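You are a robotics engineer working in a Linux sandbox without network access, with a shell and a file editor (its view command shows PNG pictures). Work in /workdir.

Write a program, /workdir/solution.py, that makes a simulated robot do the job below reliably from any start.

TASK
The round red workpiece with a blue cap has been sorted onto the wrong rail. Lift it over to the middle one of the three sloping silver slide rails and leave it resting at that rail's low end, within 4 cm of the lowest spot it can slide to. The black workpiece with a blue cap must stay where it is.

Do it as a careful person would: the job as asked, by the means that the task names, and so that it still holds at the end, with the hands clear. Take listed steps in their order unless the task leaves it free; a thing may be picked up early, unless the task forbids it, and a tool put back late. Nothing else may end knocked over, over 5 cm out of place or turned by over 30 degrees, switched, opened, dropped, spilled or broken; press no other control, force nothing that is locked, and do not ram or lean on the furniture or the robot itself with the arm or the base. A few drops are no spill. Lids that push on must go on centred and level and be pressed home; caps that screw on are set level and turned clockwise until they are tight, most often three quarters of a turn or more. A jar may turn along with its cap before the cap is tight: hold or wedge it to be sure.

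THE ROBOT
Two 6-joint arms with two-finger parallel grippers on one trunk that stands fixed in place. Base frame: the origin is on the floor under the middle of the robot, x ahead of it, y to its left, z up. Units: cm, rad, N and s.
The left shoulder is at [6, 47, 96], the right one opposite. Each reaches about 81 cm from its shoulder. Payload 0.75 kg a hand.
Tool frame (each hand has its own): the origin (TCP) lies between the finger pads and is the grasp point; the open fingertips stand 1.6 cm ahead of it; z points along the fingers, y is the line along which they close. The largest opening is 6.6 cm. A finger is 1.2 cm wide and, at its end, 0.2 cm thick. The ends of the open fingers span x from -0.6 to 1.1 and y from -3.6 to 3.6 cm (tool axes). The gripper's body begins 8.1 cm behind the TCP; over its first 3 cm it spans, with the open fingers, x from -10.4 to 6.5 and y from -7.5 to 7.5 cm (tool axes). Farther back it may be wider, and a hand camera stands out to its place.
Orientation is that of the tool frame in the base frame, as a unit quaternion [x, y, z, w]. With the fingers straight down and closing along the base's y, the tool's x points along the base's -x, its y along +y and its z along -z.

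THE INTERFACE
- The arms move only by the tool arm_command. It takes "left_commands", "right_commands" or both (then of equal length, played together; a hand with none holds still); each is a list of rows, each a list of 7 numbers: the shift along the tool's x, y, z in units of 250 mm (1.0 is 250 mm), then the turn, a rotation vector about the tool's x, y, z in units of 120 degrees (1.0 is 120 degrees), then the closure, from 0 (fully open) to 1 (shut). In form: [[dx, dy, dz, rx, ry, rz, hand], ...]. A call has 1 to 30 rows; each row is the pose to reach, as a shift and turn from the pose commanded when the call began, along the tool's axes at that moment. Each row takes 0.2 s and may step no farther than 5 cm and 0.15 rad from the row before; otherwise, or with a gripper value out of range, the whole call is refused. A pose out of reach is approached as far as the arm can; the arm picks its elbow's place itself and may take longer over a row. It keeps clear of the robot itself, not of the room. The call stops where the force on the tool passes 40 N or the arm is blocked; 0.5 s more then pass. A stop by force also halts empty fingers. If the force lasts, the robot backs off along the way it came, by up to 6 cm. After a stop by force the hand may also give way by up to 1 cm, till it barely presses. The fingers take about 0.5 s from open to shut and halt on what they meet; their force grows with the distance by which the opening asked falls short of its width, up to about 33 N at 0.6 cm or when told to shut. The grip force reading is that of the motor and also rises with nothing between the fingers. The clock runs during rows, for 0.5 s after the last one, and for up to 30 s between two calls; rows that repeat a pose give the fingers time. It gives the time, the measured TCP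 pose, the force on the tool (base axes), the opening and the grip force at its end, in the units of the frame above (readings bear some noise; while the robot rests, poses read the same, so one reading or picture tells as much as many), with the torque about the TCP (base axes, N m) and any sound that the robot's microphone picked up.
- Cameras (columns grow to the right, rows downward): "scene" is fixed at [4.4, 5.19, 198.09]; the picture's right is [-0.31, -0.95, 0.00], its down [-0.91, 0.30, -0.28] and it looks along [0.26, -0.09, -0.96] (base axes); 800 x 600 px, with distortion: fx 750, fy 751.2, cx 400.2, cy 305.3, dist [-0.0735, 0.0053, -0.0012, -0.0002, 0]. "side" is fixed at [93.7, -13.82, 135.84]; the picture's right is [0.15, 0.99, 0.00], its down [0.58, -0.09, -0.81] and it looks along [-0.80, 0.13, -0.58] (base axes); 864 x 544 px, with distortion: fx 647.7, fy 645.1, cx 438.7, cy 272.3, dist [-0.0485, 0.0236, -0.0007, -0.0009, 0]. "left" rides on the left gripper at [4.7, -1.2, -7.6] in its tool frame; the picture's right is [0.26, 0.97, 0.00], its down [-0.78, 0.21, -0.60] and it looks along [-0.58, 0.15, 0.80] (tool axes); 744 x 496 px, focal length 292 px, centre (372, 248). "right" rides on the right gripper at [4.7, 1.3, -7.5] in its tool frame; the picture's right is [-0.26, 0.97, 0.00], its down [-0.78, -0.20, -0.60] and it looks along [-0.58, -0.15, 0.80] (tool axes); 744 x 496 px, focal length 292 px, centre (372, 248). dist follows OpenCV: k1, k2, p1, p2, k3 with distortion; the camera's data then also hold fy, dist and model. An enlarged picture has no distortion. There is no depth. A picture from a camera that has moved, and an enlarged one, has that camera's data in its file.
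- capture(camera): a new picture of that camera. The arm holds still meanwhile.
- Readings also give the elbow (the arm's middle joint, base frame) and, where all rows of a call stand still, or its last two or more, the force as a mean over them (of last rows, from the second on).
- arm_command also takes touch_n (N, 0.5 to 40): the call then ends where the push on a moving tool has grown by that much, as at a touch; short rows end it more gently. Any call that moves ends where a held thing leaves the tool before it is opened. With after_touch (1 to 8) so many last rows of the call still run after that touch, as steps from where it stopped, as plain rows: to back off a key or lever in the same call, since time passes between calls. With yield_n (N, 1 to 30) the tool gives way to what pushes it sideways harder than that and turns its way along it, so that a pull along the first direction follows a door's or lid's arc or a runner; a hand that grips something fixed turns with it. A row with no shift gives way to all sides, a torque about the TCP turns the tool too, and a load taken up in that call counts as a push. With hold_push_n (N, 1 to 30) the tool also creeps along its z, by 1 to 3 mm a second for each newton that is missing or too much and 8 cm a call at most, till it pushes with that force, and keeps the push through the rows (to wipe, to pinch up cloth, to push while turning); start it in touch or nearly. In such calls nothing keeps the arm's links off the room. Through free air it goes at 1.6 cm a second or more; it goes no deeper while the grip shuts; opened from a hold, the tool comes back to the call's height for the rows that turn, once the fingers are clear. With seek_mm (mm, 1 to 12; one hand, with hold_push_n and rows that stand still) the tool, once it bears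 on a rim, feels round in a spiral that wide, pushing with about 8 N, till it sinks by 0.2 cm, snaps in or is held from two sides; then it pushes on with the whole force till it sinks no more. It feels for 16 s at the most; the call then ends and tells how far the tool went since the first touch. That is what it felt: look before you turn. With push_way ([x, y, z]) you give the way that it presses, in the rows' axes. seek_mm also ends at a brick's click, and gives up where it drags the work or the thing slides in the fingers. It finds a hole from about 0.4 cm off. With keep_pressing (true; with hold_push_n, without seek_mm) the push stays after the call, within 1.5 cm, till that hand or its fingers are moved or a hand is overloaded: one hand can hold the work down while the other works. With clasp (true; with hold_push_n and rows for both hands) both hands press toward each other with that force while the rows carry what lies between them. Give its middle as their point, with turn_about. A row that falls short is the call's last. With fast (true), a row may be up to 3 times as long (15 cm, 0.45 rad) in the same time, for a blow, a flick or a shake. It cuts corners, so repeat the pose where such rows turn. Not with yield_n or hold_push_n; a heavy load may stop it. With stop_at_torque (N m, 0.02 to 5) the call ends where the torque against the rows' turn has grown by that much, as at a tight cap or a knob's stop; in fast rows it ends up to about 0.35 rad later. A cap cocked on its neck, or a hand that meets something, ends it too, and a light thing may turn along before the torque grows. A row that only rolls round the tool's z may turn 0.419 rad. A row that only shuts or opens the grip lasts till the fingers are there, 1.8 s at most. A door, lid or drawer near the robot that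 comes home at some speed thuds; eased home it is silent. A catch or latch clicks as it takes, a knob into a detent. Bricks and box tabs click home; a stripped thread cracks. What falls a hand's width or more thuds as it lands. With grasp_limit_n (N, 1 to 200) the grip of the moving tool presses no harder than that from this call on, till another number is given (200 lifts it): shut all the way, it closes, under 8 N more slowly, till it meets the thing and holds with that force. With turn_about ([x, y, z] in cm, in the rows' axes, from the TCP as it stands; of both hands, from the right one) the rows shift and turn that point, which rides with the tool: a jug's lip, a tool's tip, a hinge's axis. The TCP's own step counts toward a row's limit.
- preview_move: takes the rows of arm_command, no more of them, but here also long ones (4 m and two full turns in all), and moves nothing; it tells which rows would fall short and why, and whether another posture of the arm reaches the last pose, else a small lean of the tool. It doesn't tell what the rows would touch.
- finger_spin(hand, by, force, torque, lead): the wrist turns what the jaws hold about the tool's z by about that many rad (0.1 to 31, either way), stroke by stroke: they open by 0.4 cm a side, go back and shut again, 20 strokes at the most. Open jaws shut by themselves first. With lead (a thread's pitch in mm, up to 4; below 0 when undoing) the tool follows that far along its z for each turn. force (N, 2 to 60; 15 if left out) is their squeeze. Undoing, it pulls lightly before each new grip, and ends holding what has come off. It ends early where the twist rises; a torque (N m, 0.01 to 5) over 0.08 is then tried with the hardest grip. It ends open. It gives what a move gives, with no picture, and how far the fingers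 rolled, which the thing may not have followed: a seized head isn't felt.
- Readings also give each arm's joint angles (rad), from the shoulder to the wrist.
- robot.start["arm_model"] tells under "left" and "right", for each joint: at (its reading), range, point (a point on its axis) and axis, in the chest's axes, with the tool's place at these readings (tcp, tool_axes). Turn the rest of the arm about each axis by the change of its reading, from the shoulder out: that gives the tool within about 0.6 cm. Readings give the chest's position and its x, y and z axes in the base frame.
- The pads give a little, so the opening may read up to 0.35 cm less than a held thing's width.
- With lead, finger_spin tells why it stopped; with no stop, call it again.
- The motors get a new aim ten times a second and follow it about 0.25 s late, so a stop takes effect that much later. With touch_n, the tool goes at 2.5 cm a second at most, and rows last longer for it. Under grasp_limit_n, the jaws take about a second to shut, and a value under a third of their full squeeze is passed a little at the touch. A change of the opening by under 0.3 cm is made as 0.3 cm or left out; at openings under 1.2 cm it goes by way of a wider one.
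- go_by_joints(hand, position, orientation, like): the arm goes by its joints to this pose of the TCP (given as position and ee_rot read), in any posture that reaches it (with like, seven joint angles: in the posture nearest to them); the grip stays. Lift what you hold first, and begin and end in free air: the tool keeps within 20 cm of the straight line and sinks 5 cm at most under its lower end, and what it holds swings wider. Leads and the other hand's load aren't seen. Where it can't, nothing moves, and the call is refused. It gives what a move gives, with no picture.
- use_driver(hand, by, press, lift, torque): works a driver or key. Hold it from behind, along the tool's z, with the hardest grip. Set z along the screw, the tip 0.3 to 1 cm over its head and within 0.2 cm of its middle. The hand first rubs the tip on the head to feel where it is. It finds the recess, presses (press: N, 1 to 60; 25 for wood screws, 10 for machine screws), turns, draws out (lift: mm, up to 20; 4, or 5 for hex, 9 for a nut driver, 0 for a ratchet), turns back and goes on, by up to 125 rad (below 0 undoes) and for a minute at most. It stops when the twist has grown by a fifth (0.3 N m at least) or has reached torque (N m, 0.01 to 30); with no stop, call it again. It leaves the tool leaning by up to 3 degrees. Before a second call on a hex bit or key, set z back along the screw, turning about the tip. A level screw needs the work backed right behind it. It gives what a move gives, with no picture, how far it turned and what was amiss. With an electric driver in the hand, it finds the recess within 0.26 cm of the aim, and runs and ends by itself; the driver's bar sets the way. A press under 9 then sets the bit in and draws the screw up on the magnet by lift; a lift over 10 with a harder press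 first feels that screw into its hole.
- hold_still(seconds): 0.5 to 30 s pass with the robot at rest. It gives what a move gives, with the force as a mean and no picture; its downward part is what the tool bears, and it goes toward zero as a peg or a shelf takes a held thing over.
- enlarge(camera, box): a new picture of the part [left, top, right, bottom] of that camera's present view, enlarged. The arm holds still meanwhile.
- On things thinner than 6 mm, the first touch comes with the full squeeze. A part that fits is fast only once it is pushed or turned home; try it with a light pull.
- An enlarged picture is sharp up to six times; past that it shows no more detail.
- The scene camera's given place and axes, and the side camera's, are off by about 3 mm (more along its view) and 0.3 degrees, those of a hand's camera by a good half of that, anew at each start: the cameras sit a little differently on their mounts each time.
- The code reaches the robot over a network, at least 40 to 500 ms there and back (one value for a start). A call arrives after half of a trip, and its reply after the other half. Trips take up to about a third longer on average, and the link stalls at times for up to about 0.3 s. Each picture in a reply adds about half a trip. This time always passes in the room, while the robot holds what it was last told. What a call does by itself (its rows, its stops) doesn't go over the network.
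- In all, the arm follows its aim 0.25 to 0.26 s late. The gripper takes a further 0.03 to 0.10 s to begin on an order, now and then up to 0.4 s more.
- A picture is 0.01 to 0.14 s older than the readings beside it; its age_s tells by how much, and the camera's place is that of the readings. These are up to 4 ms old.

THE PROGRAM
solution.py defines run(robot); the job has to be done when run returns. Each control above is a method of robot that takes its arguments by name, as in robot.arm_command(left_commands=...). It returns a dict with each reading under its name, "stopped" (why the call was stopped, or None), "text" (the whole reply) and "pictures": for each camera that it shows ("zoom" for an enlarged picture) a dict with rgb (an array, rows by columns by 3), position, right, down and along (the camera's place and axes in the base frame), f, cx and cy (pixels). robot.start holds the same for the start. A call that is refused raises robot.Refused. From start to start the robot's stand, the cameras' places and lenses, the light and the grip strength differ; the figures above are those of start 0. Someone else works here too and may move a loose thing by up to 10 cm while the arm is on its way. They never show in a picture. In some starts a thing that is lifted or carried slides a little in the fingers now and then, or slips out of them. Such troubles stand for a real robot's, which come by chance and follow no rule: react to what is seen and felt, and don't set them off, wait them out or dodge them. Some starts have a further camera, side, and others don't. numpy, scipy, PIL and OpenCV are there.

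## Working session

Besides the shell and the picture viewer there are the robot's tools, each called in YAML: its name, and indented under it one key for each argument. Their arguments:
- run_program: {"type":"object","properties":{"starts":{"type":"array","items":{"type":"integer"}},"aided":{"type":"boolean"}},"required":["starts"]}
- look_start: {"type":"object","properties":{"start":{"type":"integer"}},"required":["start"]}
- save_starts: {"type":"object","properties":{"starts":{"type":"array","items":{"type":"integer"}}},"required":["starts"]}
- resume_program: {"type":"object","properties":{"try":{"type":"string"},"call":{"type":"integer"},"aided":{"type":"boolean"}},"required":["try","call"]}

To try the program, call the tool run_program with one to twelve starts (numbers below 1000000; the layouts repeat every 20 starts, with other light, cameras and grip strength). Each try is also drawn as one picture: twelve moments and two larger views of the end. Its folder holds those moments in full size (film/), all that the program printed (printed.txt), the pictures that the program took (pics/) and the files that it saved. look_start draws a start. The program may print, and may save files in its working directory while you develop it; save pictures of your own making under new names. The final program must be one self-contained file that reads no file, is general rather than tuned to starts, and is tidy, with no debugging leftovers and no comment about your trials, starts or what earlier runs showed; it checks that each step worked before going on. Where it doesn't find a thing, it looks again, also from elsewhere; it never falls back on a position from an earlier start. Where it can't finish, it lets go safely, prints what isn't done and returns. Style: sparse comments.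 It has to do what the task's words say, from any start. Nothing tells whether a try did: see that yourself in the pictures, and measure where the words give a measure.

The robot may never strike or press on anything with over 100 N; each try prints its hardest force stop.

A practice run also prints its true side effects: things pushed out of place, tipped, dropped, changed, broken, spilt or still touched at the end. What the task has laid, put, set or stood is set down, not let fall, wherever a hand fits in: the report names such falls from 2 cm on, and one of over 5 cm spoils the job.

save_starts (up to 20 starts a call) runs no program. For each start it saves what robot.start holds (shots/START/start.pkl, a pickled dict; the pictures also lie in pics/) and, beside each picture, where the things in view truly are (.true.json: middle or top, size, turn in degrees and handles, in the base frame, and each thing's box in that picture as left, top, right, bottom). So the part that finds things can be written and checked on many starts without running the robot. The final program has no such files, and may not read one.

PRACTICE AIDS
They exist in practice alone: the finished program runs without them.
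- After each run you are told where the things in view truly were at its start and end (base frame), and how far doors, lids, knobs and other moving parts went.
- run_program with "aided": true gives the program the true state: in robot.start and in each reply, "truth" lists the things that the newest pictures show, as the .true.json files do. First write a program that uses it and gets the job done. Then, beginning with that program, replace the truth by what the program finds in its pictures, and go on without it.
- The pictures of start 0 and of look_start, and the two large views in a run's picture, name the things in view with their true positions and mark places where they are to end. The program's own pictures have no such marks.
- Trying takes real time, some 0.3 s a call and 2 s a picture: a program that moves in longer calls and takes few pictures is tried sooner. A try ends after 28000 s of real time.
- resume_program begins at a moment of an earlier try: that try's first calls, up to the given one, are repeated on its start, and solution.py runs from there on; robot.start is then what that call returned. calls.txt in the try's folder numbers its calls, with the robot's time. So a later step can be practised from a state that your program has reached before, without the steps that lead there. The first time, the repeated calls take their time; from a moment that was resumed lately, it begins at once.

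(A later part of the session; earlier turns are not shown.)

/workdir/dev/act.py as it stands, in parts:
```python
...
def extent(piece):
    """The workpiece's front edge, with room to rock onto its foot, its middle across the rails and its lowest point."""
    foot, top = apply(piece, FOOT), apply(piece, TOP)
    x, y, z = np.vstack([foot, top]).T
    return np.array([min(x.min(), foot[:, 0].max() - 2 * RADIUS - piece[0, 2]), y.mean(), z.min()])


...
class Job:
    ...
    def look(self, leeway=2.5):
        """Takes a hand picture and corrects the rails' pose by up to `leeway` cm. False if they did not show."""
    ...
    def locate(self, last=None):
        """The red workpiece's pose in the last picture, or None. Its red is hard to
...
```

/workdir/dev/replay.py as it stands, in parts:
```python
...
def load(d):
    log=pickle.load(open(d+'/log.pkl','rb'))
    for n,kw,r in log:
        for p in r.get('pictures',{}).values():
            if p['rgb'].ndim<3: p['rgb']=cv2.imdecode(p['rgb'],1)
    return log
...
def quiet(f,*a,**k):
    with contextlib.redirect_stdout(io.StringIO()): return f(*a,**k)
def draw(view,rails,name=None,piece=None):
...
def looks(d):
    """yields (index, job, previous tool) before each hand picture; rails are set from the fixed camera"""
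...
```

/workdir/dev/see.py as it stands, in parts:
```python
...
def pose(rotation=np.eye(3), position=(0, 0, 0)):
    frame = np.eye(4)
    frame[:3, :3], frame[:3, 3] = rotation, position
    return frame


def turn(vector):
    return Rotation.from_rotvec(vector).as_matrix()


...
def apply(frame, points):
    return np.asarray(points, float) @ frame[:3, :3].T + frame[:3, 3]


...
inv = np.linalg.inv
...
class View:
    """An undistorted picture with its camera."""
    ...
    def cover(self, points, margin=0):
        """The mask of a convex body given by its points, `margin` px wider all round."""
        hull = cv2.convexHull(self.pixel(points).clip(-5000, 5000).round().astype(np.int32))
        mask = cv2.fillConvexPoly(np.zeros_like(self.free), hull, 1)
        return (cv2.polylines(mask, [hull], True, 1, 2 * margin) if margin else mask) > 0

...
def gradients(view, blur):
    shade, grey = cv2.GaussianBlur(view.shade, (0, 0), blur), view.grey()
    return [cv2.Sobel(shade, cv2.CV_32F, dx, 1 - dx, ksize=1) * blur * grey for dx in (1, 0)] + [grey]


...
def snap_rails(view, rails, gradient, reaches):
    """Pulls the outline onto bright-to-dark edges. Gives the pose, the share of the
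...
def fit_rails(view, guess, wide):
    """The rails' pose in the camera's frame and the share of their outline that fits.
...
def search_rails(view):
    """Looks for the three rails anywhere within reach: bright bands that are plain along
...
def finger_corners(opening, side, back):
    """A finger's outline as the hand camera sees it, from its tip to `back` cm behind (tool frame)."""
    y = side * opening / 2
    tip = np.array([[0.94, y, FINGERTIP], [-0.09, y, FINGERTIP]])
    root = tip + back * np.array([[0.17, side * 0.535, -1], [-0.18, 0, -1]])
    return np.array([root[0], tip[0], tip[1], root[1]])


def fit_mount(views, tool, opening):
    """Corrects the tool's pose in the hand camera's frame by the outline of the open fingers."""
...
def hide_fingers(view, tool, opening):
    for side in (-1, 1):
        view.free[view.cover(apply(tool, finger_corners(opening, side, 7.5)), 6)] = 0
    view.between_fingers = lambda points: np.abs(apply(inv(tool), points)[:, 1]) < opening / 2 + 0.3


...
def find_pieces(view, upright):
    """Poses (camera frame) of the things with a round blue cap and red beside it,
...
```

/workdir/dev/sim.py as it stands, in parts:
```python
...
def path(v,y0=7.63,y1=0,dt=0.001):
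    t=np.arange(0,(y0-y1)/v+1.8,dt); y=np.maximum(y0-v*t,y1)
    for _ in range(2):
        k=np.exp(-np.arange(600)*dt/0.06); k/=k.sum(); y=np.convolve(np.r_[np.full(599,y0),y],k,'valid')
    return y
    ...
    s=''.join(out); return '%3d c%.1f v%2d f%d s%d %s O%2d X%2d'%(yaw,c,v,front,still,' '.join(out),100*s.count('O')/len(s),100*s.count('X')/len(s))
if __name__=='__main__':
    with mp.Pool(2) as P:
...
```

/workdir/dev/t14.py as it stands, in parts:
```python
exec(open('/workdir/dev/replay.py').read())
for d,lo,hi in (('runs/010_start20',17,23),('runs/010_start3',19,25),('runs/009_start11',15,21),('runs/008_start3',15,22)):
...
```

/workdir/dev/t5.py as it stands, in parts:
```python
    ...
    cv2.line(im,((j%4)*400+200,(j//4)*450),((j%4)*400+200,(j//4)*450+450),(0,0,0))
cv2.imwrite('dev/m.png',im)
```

run_program:
  starts: [100,105,107,108,111]
  aided: true

```text
start 100: the program ran to its end; ended at 60 s after 50 calls; force stops 0; side effects: none; picture: runs/017_start100/film.png
truly, at the start (base frame, cm): capped workpiece middle [37.8, -0.6, 81.3], turned -90.0 degrees; second slide rail top [47.3, -8.2, 83.6], turned -90.0 degrees; sorter air pressure knob middle [34.9, -25.3, 95.1], turned to 1440.0 degrees (shut 0.0, open 2400.0); sorter air valve middle [39.3, -25.3, 83.6], turned to 90.0 degrees (shut 0.0, open 90.0); cap feeder air pressure knob middle [35.0, -40.5, 93.6], turned to 1440.0 degrees (shut 0.0, open 2400.0); cap middle [37.2, -0.6, 82.8], turned -90.0 degrees; workpiece middle [57.7, 11.0, 94.7], turned 25.0 degrees; workpiece middle [57.7, 11.0, 92.2], turned 2.0 degrees; workpiece magazine pusher middle [50.5, 11.0, 82.2], slid to 0.0 (shut 0.0, open 8.0); workpiece middle [57.7, 11.0, 89.7], turned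 -21.0 degrees; workpiece middle [57.7, 11.0, 87.2], turned -44.0 degrees; cap feeder air valve middle [39.4, -40.5, 82.1], turned to 90.0 degrees (shut 0.0, open 90.0); cap middle [40.0, 29.0, 81.3], turned -90.0 degrees; capped workpiece middle [40.0, 29.0, 79.7], turned -90.0 degrees; third belt pusher middle [65.9, -15.9, 90.4], slid to 0.0 (shut 0.0, open 6.2); cap magazine pusher middle [52.8, -41.3, 81.6], slid to 0.0 (shut 0.0, open 8.0)
truly, at the end (base frame, cm): capped workpiece middle [37.8, -8.1, 81.3], turned -3.0 degrees; second slide rail top [47.3, -8.2, 83.6], turned -90.0 degrees; cap middle [37.2, -8.1, 82.8], turned -3.0 degrees; sorter air pressure knob middle [34.9, -25.3, 95.1], turned to 1440.0 degrees (shut 0.0, open 2400.0); sorter air valve middle [39.3, -25.3, 83.6], turned to 90.0 degrees (shut 0.0, open 90.0); cap middle [40.0, 29.0, 81.3], turned -90.0 degrees; workpiece magazine pusher middle [50.5, 11.0, 82.2], slid to 0.0 (shut 0.0, open 8.0); capped workpiece middle [40.0, 29.0, 79.7], turned -90.0 degrees; workpiece middle [57.7, 11.0, 94.7], turned 25.0 degrees; workpiece middle [57.7, 11.0, 92.2], turned 2.0 degrees; workpiece middle [57.7, 11.0, 89.7], turned -21.0 degrees; workpiece middle [57.7, 11.0, 87.2], turned -44.0 degrees; cap feeder air pressure knob middle [35.0, -40.5, 93.6], turned to 1440.0 degrees (shut 0.0, open 2400.0); first belt pusher middle [65.9, -0.6, 90.4], slid to 0.0 (shut 0.0, open 6.2); second belt pusher middle [65.9, -8.2, 90.4], slid to 0.0 (shut 0.0, open 6.2); cap feeder air valve middle [39.4, -40.5, 82.1], turned to 90.0 degrees (shut 0.0, open 90.0)
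truly, parts that move: sorter air pressure knob turns from 0 (shut) to 2400 (open) degrees: 1440 at the start, 1440 to 1440 on the way, 1440 at the end; sorter air valve turns from 0 (shut) to 90 (open) degrees: 90 at the start, 90 to 90 on the way, 90 at the end; cap feeder air pressure knob turns from 0 (shut) to 2400 (open) degrees: 1440 at the start, 1440 to 1440 on the way, 1440 at the end; workpiece magazine pusher slides from 0 (shut) to 80 (open) mm: 0 at the start, 0 to 0 on the way, 0 at the end; cap feeder air valve turns from 0 (shut) to 90 (open) degrees: 90 at the start, 90 to 90 on the way, 90 at the end; third belt pusher slides from 0 (shut) to 62 (open) mm: 0 at the start, 0 to 0 on the way, 0 at the end; cap magazine pusher slides from 0 (shut) to 80 (open) mm: 0 at the start, 0 to 0 on the way, 0 at the end; second belt pusher slides from 0 (shut) to 62 (open) mm: 0 at the start, 0 to 0 on the way, 0 at the end
The red workpiece rests at the low end of the middle rail. {'STOP': 1, 'LOST': 1, 'grip ': 2, 'pick ': 8, 'carry ': 7}

start 105: the program ran to its end; ended at 73 s after 52 calls; force stops 0; side effects: none; picture: runs/017_start105/film.png
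truly, at the start (base frame, cm): capped workpiece middle [42.8, -0.6, 81.3], turned -90.0 degrees; second slide rail top [52.3, -8.2, 83.6], turned -90.0 degrees; sorter air pressure knob middle [39.9, -25.3, 95.1], turned to 1440.0 degrees (shut 0.0, open 2400.0); cap feeder air pressure knob middle [40.0, -40.5, 93.6], turned to 1440.0 degrees (shut 0.0, open 2400.0); cap middle [42.2, -0.6, 82.8], turned -90.0 degrees; sorter air valve middle [44.3, -25.3, 83.6], turned to 90.0 degrees (shut 0.0, open 90.0); cap feeder air valve middle [44.4, -40.5, 82.1], turned to 90.0 degrees (shut 0.0, open 90.0); workpiece magazine pusher middle [55.5, 11.0, 82.2], slid to 0.0 (shut 0.0, open 8.0); workpiece middle [62.7, 11.0, 94.7], turned 25.0 degrees; cap middle [45.0, 29.0, 81.3], turned -90.0 degrees; workpiece middle [62.7, 11.0, 92.2], turned 2.0 degrees; capped workpiece middle [45.0, 29.0, 79.7], turned -90.0 degrees; workpiece middle [62.7, 11.0, 89.7], turned -21.0 degrees; workpiece middle [62.7, 11.0, 87.2], turned -44.0 degrees; cap middle [57.8, -48.5, 88.1], turned -5.0 degrees; cap magazine pusher middle [57.8, -41.3, 81.6], slid to 0.0 (shut 0.0, open 8.0)
truly, at the end (base frame, cm): capped workpiece middle [42.8, -8.1, 81.3], turned -87.0 degrees; second slide rail top [52.3, -8.2, 83.6], turned -90.0 degrees; cap middle [42.2, -8.1, 82.8], turned -87.0 degrees; sorter air pressure knob middle [39.9, -25.3, 95.1], turned to 1440.0 degrees (shut 0.0, open 2400.0); sorter air valve middle [44.3, -25.3, 83.6], turned to 90.0 degrees (shut 0.0, open 90.0); workpiece magazine pusher middle [55.5, 11.0, 82.2], slid to 0.0 (shut 0.0, open 8.0); cap middle [45.0, 29.0, 81.3], turned -90.0 degrees; workpiece middle [62.7, 11.0, 94.7], turned 25.0 degrees;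 capped workpiece middle [45.0, 29.0, 79.7], turned -90.0 degrees; workpiece middle [62.7, 11.0, 92.2], turned 2.0 degrees; workpiece middle [62.7, 11.0, 89.7], turned -21.0 degrees; workpiece middle [62.7, 11.0, 87.2], turned -44.0 degrees; cap feeder air pressure knob middle [40.0, -40.5, 93.6], turned to 1440.0 degrees (shut 0.0, open 2400.0); first belt pusher middle [70.9, -0.6, 90.4], slid to 0.0 (shut 0.0, open 6.2); second belt pusher middle [70.9, -8.2, 90.4], slid to 0.0 (shut 0.0, open 6.2); cap feeder air valve middle [44.4, -40.5, 82.1], turned to 90.0 degrees (shut 0.0, open 90.0)
truly, parts that move: sorter air pressure knob turns from 0 (shut) to 2400 (open) degrees: 1440 at the start, 1440 to 1440 on the way, 1440 at the end; cap feeder air pressure knob turns from 0 (shut) to 2400 (open) degrees: 1440 at the start, 1440 to 1440 on the way, 1440 at the end; sorter air valve turns from 0 (shut) to 90 (open) degrees: 90 at the start, 90 to 90 on the way, 90 at the end; cap feeder air valve turns from 0 (shut) to 90 (open) degrees: 90 at the start, 90 to 90 on the way, 90 at the end; workpiece magazine pusher slides from 0 (shut) to 80 (open) mm: 0 at the start, 0 to 0 on the way, 0 at the end; cap magazine pusher slides from 0 (shut) to 80 (open) mm: 0 at the start, 0 to 0 on the way, 0 at the end; third belt pusher slides from 0 (shut) to 62 (open) mm: 0 at the start, 0 to 0 on the way, 0 at the end; second belt pusher slides from 0 (shut) to 62 (open) mm: 0 at the start, 0 to 0 on the way, 0 at the end
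The red workpiece rests at the low end of the middle rail. {'STOP': 1, 'LOST': 1, 'grip ': 2, 'pick ': 8, 'carry ': 8}

start 107: the program ran to its end; ended at 48 s after 32 calls; force stops 0; side effects: none; picture: runs/017_start107/film.png
truly, at the start (base frame, cm): capped workpiece middle [47.8, -0.6, 81.3], turned -90.0 degrees; second slide rail top [57.3, -8.2, 83.6], turned -90.0 degrees; sorter air pressure knob middle [44.9, -25.3, 95.1], turned to 1440.0 degrees (shut 0.0, open 2400.0); cap feeder air pressure knob middle [45.0, -40.5, 93.6], turned to 1440.0 degrees (shut 0.0, open 2400.0); sorter air valve middle [49.3, -25.3, 83.6], turned to 90.0 degrees (shut 0.0, open 90.0); cap middle [47.2, -0.6, 82.8], turned -90.0 degrees; cap middle [50.0, 29.0, 81.3], turned -90.0 degrees; capped workpiece middle [50.0, 29.0, 79.7], turned -90.0 degrees; workpiece magazine pusher middle [60.5, 11.0, 82.2], slid to 0.0 (shut 0.0, open 8.0); cap feeder air valve middle [49.4, -40.5, 82.1], turned to 90.0 degrees (shut 0.0, open 90.0); workpiece middle [67.7, 11.0, 94.7], turned 25.0 degrees; workpiece middle [67.7, 11.0, 92.2], turned 2.0 degrees; workpiece middle [67.7, 11.0, 89.7], turned -21.0 degrees; workpiece middle [67.7, 11.0, 87.2], turned -44.0 degrees; cap magazine pusher middle [62.8, -41.3, 81.6], slid to 0.0 (shut 0.0, open 8.0); cap middle [62.8, -48.5, 88.1], turned -5.0 degrees
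truly, at the end (base frame, cm): capped workpiece middle [47.8, -8.3, 81.3], turned -91.0 degrees; second slide rail top [57.3, -8.2, 83.6], turned -90.0 degrees; cap middle [47.2, -8.3, 82.8], turned -91.0 degrees; sorter air pressure knob middle [44.9, -25.3, 95.1], turned to 1440.0 degrees (shut 0.0, open 2400.0); sorter air valve middle [49.3, -25.3, 83.6], turned to 90.0 degrees (shut 0.0, open 90.0); workpiece magazine pusher middle [60.5, 11.0, 82.2], slid to 0.0 (shut 0.0, open 8.0); workpiece middle [67.7, 11.0, 94.7], turned 25.0 degrees; workpiece middle [67.7, 11.0, 92.2], turned 2.0 degrees; workpiece middle [67.7, 11.0, 89.7], turned -21.0 degrees; cap middle [50.0, 29.0, 81.3], turned -90.0 degrees; workpiece middle [67.7, 11.0, 87.2], turned -44.0 degrees; cap feeder air pressure knob middle [45.0, -40.5, 93.6], turned to 1440.0 degrees (shut 0.0, open 2400.0); capped workpiece middle [50.0, 29.0, 79.7], turned -90.0 degrees; first belt pusher middle [75.9, -0.6, 90.4], slid to 0.0 (shut 0.0, open 6.2); second belt pusher middle [75.9, -8.2, 90.4], slid to 0.0 (shut 0.0, open 6.2); cap feeder air valve middle [49.4, -40.5, 82.1], turned to 90.0 degrees (shut 0.0, open 90.0)
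truly, parts that move: sorter air pressure knob turns from 0 (shut) to 2400 (open) degrees: 1440 at the start, 1440 to 1440 on the way, 1440 at the end; cap feeder air pressure knob turns from 0 (shut) to 2400 (open) degrees: 1440 at the start, 1440 to 1440 on the way, 1440 at the end; sorter air valve turns from 0 (shut) to 90 (open) degrees: 90 at the start, 90 to 90 on the way, 90 at the end; workpiece magazine pusher slides from 0 (shut) to 80 (open) mm: 0 at the start, 0 to 0 on the way, 0 at the end; cap feeder air valve turns from 0 (shut) to 90 (open) degrees: 90 at the start, 90 to 90 on the way, 90 at the end; cap magazine pusher slides from 0 (shut) to 80 (open) mm: 0 at the start, 0 to 0 on the way, 0 at the end; third belt pusher slides from 0 (shut) to 62 (open) mm: 0 at the start, 0 to 0 on the way, 0 at the end; second belt pusher slides from 0 (shut) to 62 (open) mm: 0 at the start, 0 to 0 on the way, 0 at the end
The red workpiece rests at the low end of the middle rail. {'grip ': 1, 'pick ': 4, 'carry ': 5}

start 108: the program ran to its end; ended at 36 s after 33 calls; force stops 0; side effects: none; picture: runs/017_start108/film.png
truly, at the start (base frame, cm): capped workpiece middle [42.8, -0.6, 81.3], turned -90.0 degrees; second slide rail top [52.3, -8.2, 83.6], turned -90.0 degrees; cap middle [42.2, -0.6, 82.8], turned -90.0 degrees; sorter air pressure knob middle [39.9, -25.3, 95.1], turned to 1440.0 degrees (shut 0.0, open 2400.0); cap middle [45.0, 29.0, 81.3], turned -90.0 degrees; capped workpiece middle [45.0, 29.0, 79.7], turned -90.0 degrees; workpiece middle [62.7, 11.0, 94.7], turned 25.0 degrees; workpiece middle [62.7, 11.0, 92.2], turned 2.0 degrees; workpiece middle [62.7, 11.0, 89.7], turned -21.0 degrees;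 workpiece middle [62.7, 11.0, 87.2], turned -44.0 degrees; sorter air valve middle [44.3, -25.3, 83.6], turned to 90.0 degrees (shut 0.0, open 90.0); workpiece middle [62.7, 11.0, 82.2], turned -90.0 degrees; cap feeder air pressure knob middle [40.0, -40.5, 93.6], turned to 1440.0 degrees (shut 0.0, open 2400.0); first belt pusher middle [70.9, -0.6, 90.4], slid to 0.0 (shut 0.0, open 6.2); cap feeder air valve middle [44.4, -40.5, 82.1], turned to 90.0 degrees (shut 0.0, open 90.0); second belt pusher middle [70.9, -8.2, 90.4], slid to 0.0 (shut 0.0, open 6.2)
truly, at the end (base frame, cm): capped workpiece middle [42.8, -8.2, 81.3], turned -90.0 degrees; second slide rail top [52.3, -8.2, 83.6], turned -90.0 degrees; cap middle [42.2, -8.2, 82.8], turned -90.0 degrees; sorter air pressure knob middle [39.9, -25.3, 95.1], turned to 1440.0 degrees (shut 0.0, open 2400.0); sorter air valve middle [44.3, -25.3, 83.6], turned to 90.0 degrees (shut 0.0, open 90.0); workpiece middle [62.7, 11.0, 94.7], turned 25.0 degrees; workpiece middle [62.7, 11.0, 92.2], turned 2.0 degrees; cap middle [45.0, 29.0, 81.3], turned -90.0 degrees; workpiece middle [62.7, 11.0, 89.7], turned -21.0 degrees; workpiece middle [62.7, 11.0, 87.2], turned -44.0 degrees; cap feeder air pressure knob middle [40.0, -40.5, 93.6], turned to 1440.0 degrees (shut 0.0, open 2400.0); capped workpiece middle [45.0, 29.0, 79.7], turned -90.0 degrees; workpiece middle [62.7, 11.0, 82.2], turned -90.0 degrees; second belt pusher middle [70.9, -8.2, 90.4], slid to 0.0 (shut 0.0, open 6.2); first belt pusher middle [70.9, -0.6, 90.4], slid to 0.0 (shut 0.0, open 6.2); cap feeder air valve middle [44.4, -40.5, 82.1], turned to 90.0 degrees (shut 0.0, open 90.0)
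truly, parts that move: sorter air pressure knob turns from 0 (shut) to 2400 (open) degrees: 1440 at the start, 1440 to 1440 on the way, 1440 at the end; sorter air valve turns from 0 (shut) to 90 (open) degrees: 90 at the start, 90 to 90 on the way, 90 at the end; cap feeder air pressure knob turns from 0 (shut) to 2400 (open) degrees: 1440 at the start, 1440 to 1440 on the way, 1440 at the end; first belt pusher slides from 0 (shut) to 62 (open) mm: 0 at the start, 0 to 0 on the way, 0 at the end; cap feeder air valve turns from 0 (shut) to 90 (open) degrees: 90 at the start, 90 to 90 on the way, 90 at the end; second belt pusher slides from 0 (shut) to 62 (open) mm: 0 at the start, 0 to 0 on the way, 0 at the end; third belt pusher slides from 0 (shut) to 62 (open) mm: 0 at the start, 0 to 0 on the way, 0 at the end; workpiece magazine pusher slides from 0 (shut) to 80 (open) mm: 0 at the start, 0 to 0 on the way, 0 at the end
The red workpiece rests at the low end of the middle rail. {'grip ': 1, 'pick ': 4, 'carry ': 6}

start 111: the program ran to its end; ended at 34 s after 33 calls; force stops 0; side effects: none; picture: runs/017_start111/film.png
truly, at the start (base frame, cm): capped workpiece middle [42.8, -0.6, 81.3], turned -90.0 degrees; second slide rail top [52.3, -8.2, 83.6], turned -90.0 degrees; sorter air pressure knob middle [39.9, -25.3, 95.1], turned to 1440.0 degrees (shut 0.0, open 2400.0); cap middle [42.2, -0.6, 82.8], turned -90.0 degrees; sorter air valve middle [44.3, -25.3, 83.6], turned to 90.0 degrees (shut 0.0, open 90.0); cap feeder air pressure knob middle [40.0, -40.5, 93.6], turned to 1440.0 degrees (shut 0.0, open 2400.0); workpiece middle [62.7, 11.0, 94.7], turned 25.0 degrees; cap middle [45.0, 29.0, 81.3], turned -90.0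 degrees; workpiece middle [62.7, 11.0, 92.2], turned 2.0 degrees; capped workpiece middle [45.0, 29.0, 79.7], turned -90.0 degrees; workpiece middle [62.7, 11.0, 89.7], turned -21.0 degrees; workpiece middle [62.7, 11.0, 87.2], turned -44.0 degrees; cap feeder air valve middle [44.4, -40.5, 82.1], turned to 90.0 degrees (shut 0.0, open 90.0); first belt pusher middle [70.9, -0.6, 90.4], slid to 0.0 (shut 0.0, open 6.2); third belt pusher middle [70.9, -15.9, 90.4], slid to 0.0 (shut 0.0, open 6.2); second belt pusher middle [70.9, -8.2, 90.4], slid to 0.0 (shut 0.0, open 6.2)
truly, at the end (base frame, cm): capped workpiece middle [42.8, -8.2, 81.3], turned -89.0 degrees; second slide rail top [52.3, -8.2, 83.6], turned -90.0 degrees; cap middle [42.2, -8.2, 82.8], turned -89.0 degrees; sorter air pressure knob middle [39.9, -25.3, 95.1], turned to 1440.0 degrees (shut 0.0, open 2400.0); sorter air valve middle [44.3, -25.3, 83.6], turned to 90.0 degrees (shut 0.0, open 90.0); cap middle [45.0, 29.0, 81.3], turned -90.0 degrees; workpiece middle [62.7, 11.0, 94.7], turned 25.0 degrees; capped workpiece middle [45.0, 29.0, 79.7], turned -90.0 degrees; workpiece middle [62.7, 11.0, 92.2], turned 2.0 degrees; workpiece middle [62.7, 11.0, 89.7], turned -21.0 degrees; cap feeder air pressure knob middle [40.0, -40.5, 93.6], turned to 1440.0 degrees (shut 0.0, open 2400.0); workpiece middle [62.7, 11.0, 87.2], turned -44.0 degrees; second belt pusher middle [70.9, -8.2, 90.4], slid to 0.0 (shut 0.0, open 6.2); first belt pusher middle [70.9, -0.6, 90.4], slid to 0.0 (shut 0.0, open 6.2); cap feeder air valve middle [44.4, -40.5, 82.1], turned to 90.0 degrees (shut 0.0, open 90.0); third belt pusher middle [70.9, -15.9, 90.4], slid to 0.0 (shut 0.0, open 6.2)
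truly, parts that move: sorter air pressure knob turns from 0 (shut) to 2400 (open) degrees: 1440 at the start, 1440 to 1440 on the way, 1440 at the end; sorter air valve turns from 0 (shut) to 90 (open) degrees: 90 at the start, 90 to 90 on the way, 90 at the end; cap feeder air pressure knob turns from 0 (shut) to 2400 (open) degrees: 1440 at the start, 1440 to 1440 on the way, 1440 at the end; cap feeder air valve turns from 0 (shut) to 90 (open) degrees: 90 at the start, 90 to 90 on the way, 90 at the end; first belt pusher slides from 0 (shut) to 62 (open) mm: 0 at the start, 0 to 0 on the way, 0 at the end; third belt pusher slides from 0 (shut) to 62 (open) mm: 0 at the start, 0 to 0 on the way, 0 at the end; second belt pusher slides from 0 (shut) to 62 (open) mm: 0 at the start, 0 to 0 on the way, 0 at the end; cap magazine pusher slides from 0 (shut) to 80 (open) mm: 0 at the start, 0 to 0 on the way, 0 at the end
The red workpiece rests at the low end of the middle rail. {'grip ': 1, 'pick ': 4, 'carry ': 6}
```

```bash
cd /workdir && ls runs/016_start108/pics | grep png | tr '\n' ' '; cat > dev/t16.py <<'E'
exec(open('/workdir/dev/replay.py').read())
import json,glob,os
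def pics(d):
    out=[]
    for f in sorted(glob.glob(d+'/pics/*.png')):
        p=json.load(open(f[:-4]+'.json')); p['rgb']=cv2.imread(f)[...,::-1]; out.append((os.path.basename(f)[:-4],p))
    return out
def replay(d):
    """yields name, view, camera pose in the rail frame"""
    P=pics(d); rails=None
    for n,p in P:
        if n.endswith('scene') and not n.startswith('000'): rails=search_rails(View(p))[1]
    cam=np.array([[-0.26,0.97,0],[-0.78,-0.2,-0.6],[-0.58,-0.15,0.8]]).T
    nominal=inv(pose(Rotation.from_matrix(cam).as_matrix(),[4.7,1.3,-7.5]))
    R=[(n,p) for n,p in P if n.endswith('right') and not n.startswith('000')]
    mount=fit_mount([View(p) for n,p in R[:4]],nominal,6.59)
    for k,(n,p) in enumerate(R):
        v=View(p); hide_fingers(v,mount,6.59); guess=inv(v.frame)@rails
        fit=fit_rails(v,guess,k==0)
        if fit[1]<0.7: fit=max([fit,fit_rails(v,guess,True)],key=lambda f:f[1])
        if fit[1]>0.5: rails=v.frame@fit[0]
        yield n,v,inv(fit[0]),mount,fit[1]
if __name__=='__main__':
    for d in sys.argv[1:]:
        print(d)
        for n,v,cam,mount,sh in replay(d):
            tool=cam@mount
            if tool[2,3]>11 and tool[0,3]<0:
                print(n,tool[:3,3],round(sh,2),[(extent(cam@p),(cam@p)[:3,2],round(s,2)) for p,s in find_pieces(v,cam[2,:3])])
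E
python3 dev/t16.py runs/016_start108 runs/016_start111 runs/016_start100 runs/016_start105 runs/016_start107
```

```text
000_left.png 000_right.png 000_scene.png 000_side.png 002_scene.png 006_right.png 008_right.png 011_right.png 013_right.png 015_right.png 018_right.png 020_right.png 022_right.png 024_right.png 027_right.png 029_right.png 031_right.png 036_right.png 038_right.png 041_right.png 043_right.png 045_right.png 048_right.png 052_right.png 055_right.png 057_right.png 059_right.png 062_right.png 064_right.png 069_right.png 071_right.png 073_right.png 076_right.png 078_right.png 080_right.png 083_right.png 085_right.png 087_right.png 090_right.png 094_right.png 097_right.png 099_right.png 101_right.png 104_right.png 106_right.png 111_right.png 113_right.png 115_right.png 118_right.png 120_right.png 122_right.png 127_right.png 129_right.png 132_right.png 134_right.png 136_right.png 138_right.png 141_right.png 143_right.png 145_right.png 150_right.png runs/016_start108
008_right [-3.56  5.31 11.67] 0.64 [(array([ 0.53,  6.67, -0.8 ]), array([0.01, 0.01, 1.  ]), 0.94)]
036_right [-5.45  3.82 12.9 ] 0.79 [(array([-3.13,  0.02, -0.12]), array([-0.01, -0.01,  1.  ]), 0.93)]
052_right [-6.69  3.95 12.15] 0.75 [(array([-4.14,  0.14, -0.14]), array([-0.02, -0.  ,  1.  ]), 0.93)]
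069_right [-5.39  4.27 12.29] 0.78 [(array([-3.07,  0.13, -0.06]), array([-0.01, -0.01,  1.  ]), 0.86)]
094_right [-7.58  4.06 12.83] 0.73 [(array([-5.09,  0.05, -0.07]), array([-0.02, -0.  ,  1.  ]), 0.94)]
111_right [-6.14  4.26 13.5 ] 0.75 [(array([-4.41,  0.08, -0.12]), array([-0.02, -0.  ,  1.  ]), 0.91)]
127_right [-8.26  3.91 12.93] 0.71 [(array([-5.75,  0.15, -0.1 ]), array([-0.01, -0.01,  1.  ]), 0.89)]
150_right [-5.78  4.14 12.  ] 0.77 [(array([-3.14,  0.12,  0.05]), array([-0.  , -0.01,  1.  ]), 0.9)]
runs/016_start111
008_right [-2.63  4.74 12.22] 0.92 [(array([ 0.19,  7.63, -0.01]), array([ 0.01, -0.01,  1.  ]), 0.97)]
026_right [-3.3   3.48 12.12] 0.85 [(array([0.17, 7.63, 0.02]), array([ 0.01, -0.01,  1.  ]), 0.93)]
044_right [-3.62  3.72 12.27] 0.91 [(array([0.14, 7.54, 0.07]), array([ 0.01, -0.  ,  1.  ]), 0.93)]
070_right [-3.51  3.6  12.37] 0.9 [(array([0.13, 7.55, 0.02]), array([ 0.01, -0.01,  1.  ]), 0.96)]
097_right [-3.64  3.65 12.36] 0.84 [(array([ 0.18,  0.  , -0.03]), array([-0.01, -0.  ,  1.  ]), 0.92)]
runs/016_start100
009_right [-3.08  3.45 11.68] 0.85 [(array([0.16, 7.6 , 0.08]), array([-0.  , -0.02,  1.  ]), 0.85)]
026_right [-3.18  4.03 12.52] 0.86 [(array([0.13, 7.59, 0.13]), array([-0.  , -0.01,  1.  ]), 0.96)]
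069_right [-2.79  3.14 11.92] 0.73 [(array([0.86, 0.1 , 0.14]), array([-0.,  0.,  1.]), 0.9)]
runs/016_start105
009_right [-2.69  4.49 11.44] 0.9 [(array([0.13, 7.61, 0.1 ]), array([ 0.  , -0.02,  1.  ]), 0.96)]
029_right [-3.8   4.28 12.41] 0.9 [(array([0.13, 7.63, 0.11]), array([-0.  , -0.01,  1.  ]), 0.96)]
065_right [-3.81  3.85 11.76] 0.83 [(array([0.13, 0.09, 0.04]), array([-0.01, -0.01,  1.  ]), 0.89)]
runs/016_start107
009_right [-3.11  4.41 12.36] 0.85 [(array([0.1 , 7.61, 0.14]), array([ 0.  , -0.01,  1.  ]), 0.97)]
048_right [-2.79  3.22 11.54] 0.78 [(array([0.88, 0.01, 0.11]), array([0.  , 0.01, 1.  ]), 0.91)]
```

```bash
cd /workdir && cat > dev/t17.py <<'E'
exec(open('/workdir/dev/t16.py').read().split("if __name__")[0])
ims=[]
for n,v,cam,mount,sh in replay(sys.argv[1]):
    r,s,e=snap_rails(v,inv(cam),gradients(v,1.0),(2,))
    print(n,(cam@mount)[:3,3],round(sh,2),e)
    if n[:3] in sys.argv[2:]: ims.append(draw(v,inv(cam)))
    if len(ims)==len(sys.argv)-2: break
cv2.imwrite('dev/m.png',np.vstack([np.hstack(ims[i:i+2]) for i in range(0,len(ims),2)]))
E
python3 dev/t17.py runs/016_start108 006 008 011 036
```

```text
006_right [ 3.67 -0.2  24.46] 0.86 39
008_right [-3.56  5.31 11.67] 0.64 41
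011_right [ 2.02  6.83 11.26] 0.9 52
013_right [1.89 7.76 6.43] 0.87 53
015_right [2.23 7.74 4.18] 0.84 38
018_right [2.36 7.72 3.33] 0.86 30
020_right [2.32 7.73 3.2 ] 0.75 33
022_right [4.16 7.43 5.83] 0.75 43
024_right [ 3.36 -0.17  6.03] 0.73 54
027_right [3.74 0.18 5.02] 0.72 47
029_right [3.18 0.01 3.71] 0.71 53
031_right [ 3.1 -0.   3.2] 0.71 51
036_right [-5.45  3.82 12.9 ] 0.79 4
```

View /workdir/dev/m.png

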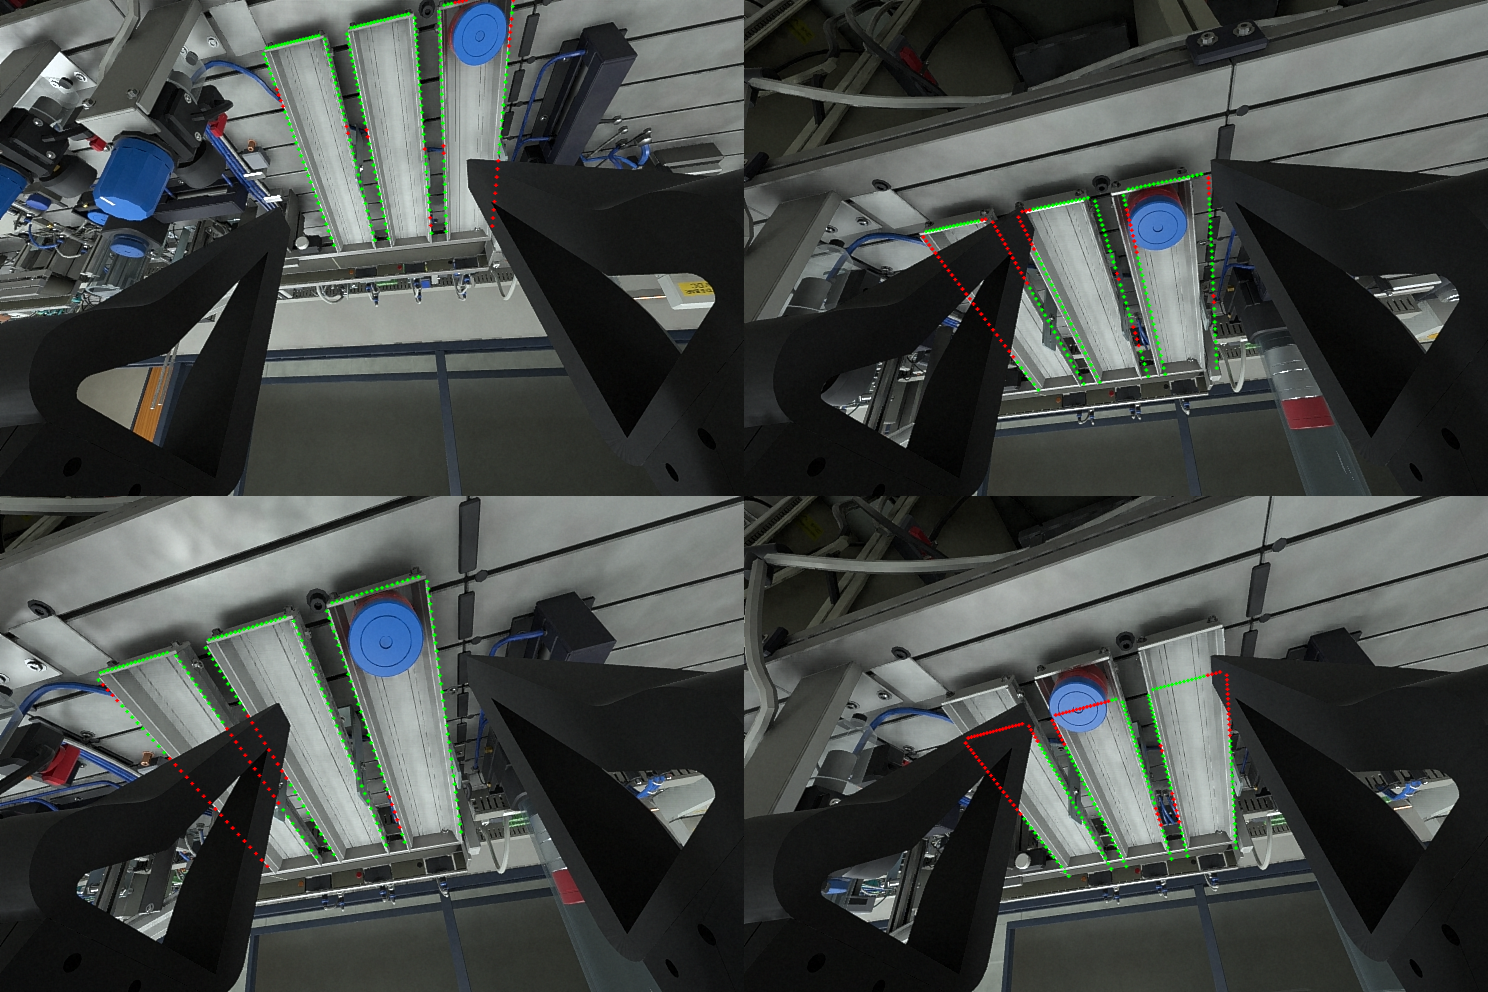

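```bash
cd /workdir && cat > dev/t18.py <<'E'
"""Replays look() on the pictures of a try without a log."""
exec(open('/workdir/dev/t16.py').read().split("if __name__")[0])
S0=pickle.load(open('/workdir/shots/0/start.pkl','rb'))
NOM=inv(View(S0['pictures']['right']).frame)@pose(Rotation.from_quat(S0['right_ee_rot']).as_matrix(),S0['right_position'])
def reading(p,opening):
    t=View(p).frame@NOM
    return {'right_ee_rot':Rotation.from_matrix(t[:3,:3]).as_quat(),'right_position':t[:3,3],'right_gripper_width':opening,'pictures':{'right':p}}
def is_open(p):
    v=View(p); m=np.zeros_like(v.free,bool)
    for s in (-1,1): m|=v.cover(apply(NOM,finger_corners(3.9,s,1.5)))
    return np.median(v.rgb.mean(2)[m])>55
def fake_log(d):
    P=pics(d); st=dict(S0); st.update(reading(dict(P)['000_right'],6.59)); log=[('start',{},st)]
    for n,p in P:
        if n.startswith('000'): continue
        if n.endswith('right'):
            r=reading(p,6.59 if is_open(p) else 3.9); log+=[('arm_command',{'right_commands':0},r),('capture',{'camera':'right'},r)]
        else: log.append(('capture',{'camera':n[4:]},{'pictures':{n[4:]:p}}))
    return log
_load=load
def load(d): return _load(d) if os.path.exists(d+'/log.pkl') else fake_log(d)
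if __name__=='__main__':
    for i,job,prev in looks(sys.argv[1]):
        print(i,job.arm.opening); job.look(6.5 if prev is None else 2.5)
        if job.tool[0,3]<0: p=job.locate()
E
python3 dev/t18.py runs/016_start108 | cut -c1-150 | awk '/^[0-9]/{h=$0;next}{print h, $0}' | grep -E 'piece|REJ|tool \[-|wide 1' | head -60
```

```text
3 6.59   look wide 1 share 0.86 ends 39 change [-3.57  2.12  0.32] [ 3.3   4.95 -4.14] tool [ 3.68 -0.21 24.43] [-3.47 -4.27  3.77]
5 6.59   look wide 0 share 0.52 ends 38 change [-0.6  -1.35  0.37] [ 1.8  -1.54 -0.87] tool [-2.42  6.12 11.14] [-1.95  1.22  0.97]
5 6.59   look wide 1 share 0.72 ends 52 change [-3.01 -1.77 -0.29] [-1.82  1.9  -2.31] tool [-0.86  5.82 12.1 ] [ 1.67 -2.22  2.39]
5 6.59   piece [ 3.45  6.98 -1.44] [0.03 0.04 1.  ] 0.93
19 3.9   look wide 1 share 0.84 ends 54 change [ 0.84 -0.05  0.38] [-0.48 -0.67 -1.2 ] tool [ 3.35 -0.18  6.02] [0.7  1.01 0.64]
27 6.59   look wide 0 share 0.79 ends 4 change [-0.01 -0.28 -0.53] [-0.73  1.65  1.15] tool [-3.75  3.82 12.9 ] [ 0.81 -1.84 -1.27]
27 6.59   piece [ 0.57  0.03 -0.09] [-0.01 -0.01  1.  ] 0.93
39 6.59   look wide 0 share 0.87 ends 49 change [-1.5  -0.25 -0.66] [-0.28  0.99  1.05] tool [-2.3   3.99 12.35] [-0.01 -0.78 -0.91]
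39 6.59   piece [2.12 0.14 0.07] [-0. -0.  1.] 0.92
51 6.59   look wide 0 share 0.78 ends 2 change [-0.01 -0.17 -0.59] [-0.44  1.69  1.2 ] tool [-3.81  4.26 12.29] [ 0.21 -1.41 -1.05]
51 6.59   piece [ 0.51  0.14 -0.04] [-0.01 -0.01  1.  ] 0.88
71 6.59   look wide 0 share 0.78 ends 5 change [-0.01 -0.41 -0.59] [-0.88  1.85  1.08] tool [-4.02  4.06 12.79] [ 1.05 -2.3  -1.07]
71 6.59   piece [ 0.51  0.06 -0.06] [-0.02 -0.    1.  ] 0.94
83 6.59   look wide 0 share 0.74 ends 11 change [-0.34 -0.06 -0.6 ] [-0.46  1.21  1.33] tool [-2.82  4.24 13.63] [ 1.16 -1.77 -1.9 ]
83 6.59   piece [0.85 0.08 0.01] [-0.01 -0.01  1.  ] 0.91
95 6.59   look wide 0 share 0.88 ends 49 change [-1.57 -0.22 -0.63] [-0.26  1.11  1.1 ] tool [-2.27  3.97 13.1 ] [ 0.59 -1.58 -1.15]
95 6.59   piece [2.13 0.14 0.08] [-0.01 -0.    1.  ] 0.89
113 6.59   look wide 0 share 0.80 ends 5 change [-0.01 -0.27 -0.72] [-0.57  1.08  1.05] tool [-4.    4.13 12.08] [ 0.3  -0.64 -1.24]
113 6.59   piece [0.57 0.14 0.12] [-0.   -0.01  1.  ] 0.9
```

```bash
cd /workdir && nproc && cat > dev/mkset.py <<'E'
"""Collects hand pictures with the program's guess and a reference pose from a heavy search."""
exec(open('/workdir/dev/t18.py').read().split("if __name__")[0])
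import multiprocessing as mp
def heavy(v,g):
    fine=gradients(v,1.0); rng=np.random.default_rng(0); best=snap_rails(v,g,fine,(3,2,2)); key=lambda f:f[1]+0.004*f[2]
    if best[1]<0.8 or best[2]<25:
        for k in range(40):
            b=best[0] if k>20 else g
            s=b@pose(turn(rng.normal(size=3)*0.015*(k<=20)),rng.uniform(-1,1,3)*([2.5,1.2,0.8] if k<=20 else [3,0,0]))
            best=max([best,snap_rails(v,s,fine,(9,6,4,3,3,2,2))],key=key)
    return best
def one(d):
    out=[]; prevfit=None
    for i,job,prev in looks(d):
        p=job.robot.log[i][2]['pictures']['right']; before=job.rails.copy(); job.dbg=None
        ok=quiet(job.look,6.5 if prev is None else 2.5)
        guess=job.in_camera@inv(job.arm.tool)@before; got=job.in_camera@inv(job.tool)
        ref,sh,ends=heavy(job.view,got)
        job.rails=job.arm.tool@inv(job.in_camera)@ref
        cam=inv(ref); pcs=[]
        if job.arm.opening>6.3:
            pcs=[(extent(cam@q),(cam@q)[2,2],s) for q,s in find_pieces(job.view,cam[2,:3])]
        p=dict(p); p['rgb']=cv2.imencode('.jpg',np.ascontiguousarray(p['rgb']),[1,97,cv2.IMWRITE_JPEG_SAMPLING_FACTOR,cv2.IMWRITE_JPEG_SAMPLING_FACTOR_444])[1]
        out.append(dict(name='%s#%d'%(d.split('/')[-1],i),first=prev is None,pic=p,mount=job.in_camera,opening=job.arm.opening,guess=guess,got=got,ok=ok,ref=ref,share=sh,ends=ends,pieces=pcs))
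    return out
if __name__=='__main__':
    cv2.setNumThreads(1)
    ds=sorted(d for pat in sys.argv[2:] for d in glob.glob('runs/'+pat))
    with mp.Pool(2) as P: data=sum(P.map(one,ds,1),[])
    pickle.dump(data,open(sys.argv[1],'wb')); print(len(data))
E
time OMP_NUM_THREADS=1 OPENBLAS_NUM_THREADS=1 python3 dev/mkset.py dev/set1.pkl '010*' '013*' '014*' '015*' '016*' '017*'
```

```text
2Traceback (most recent call last):
  File "/workdir/dev/mkset.py", line 2, in <module>
    exec(open('/workdir/dev/t18.py').read().split("if __name__")[0])
    ~~~~^^^^^^^^^^^^^^^^^^^^^^^^^^^^^^^^^^^^^^^^^^^^^^^^^^^^^^^^^^^^
  File "<string>", line 2
    exec(open('/workdir/dev/t16.py').read().split("
                                                  ^
SyntaxError: unterminated string literal (detected at line 2)

real	0m0.033s
user	0m0.025s
sys	0m0.008s
```

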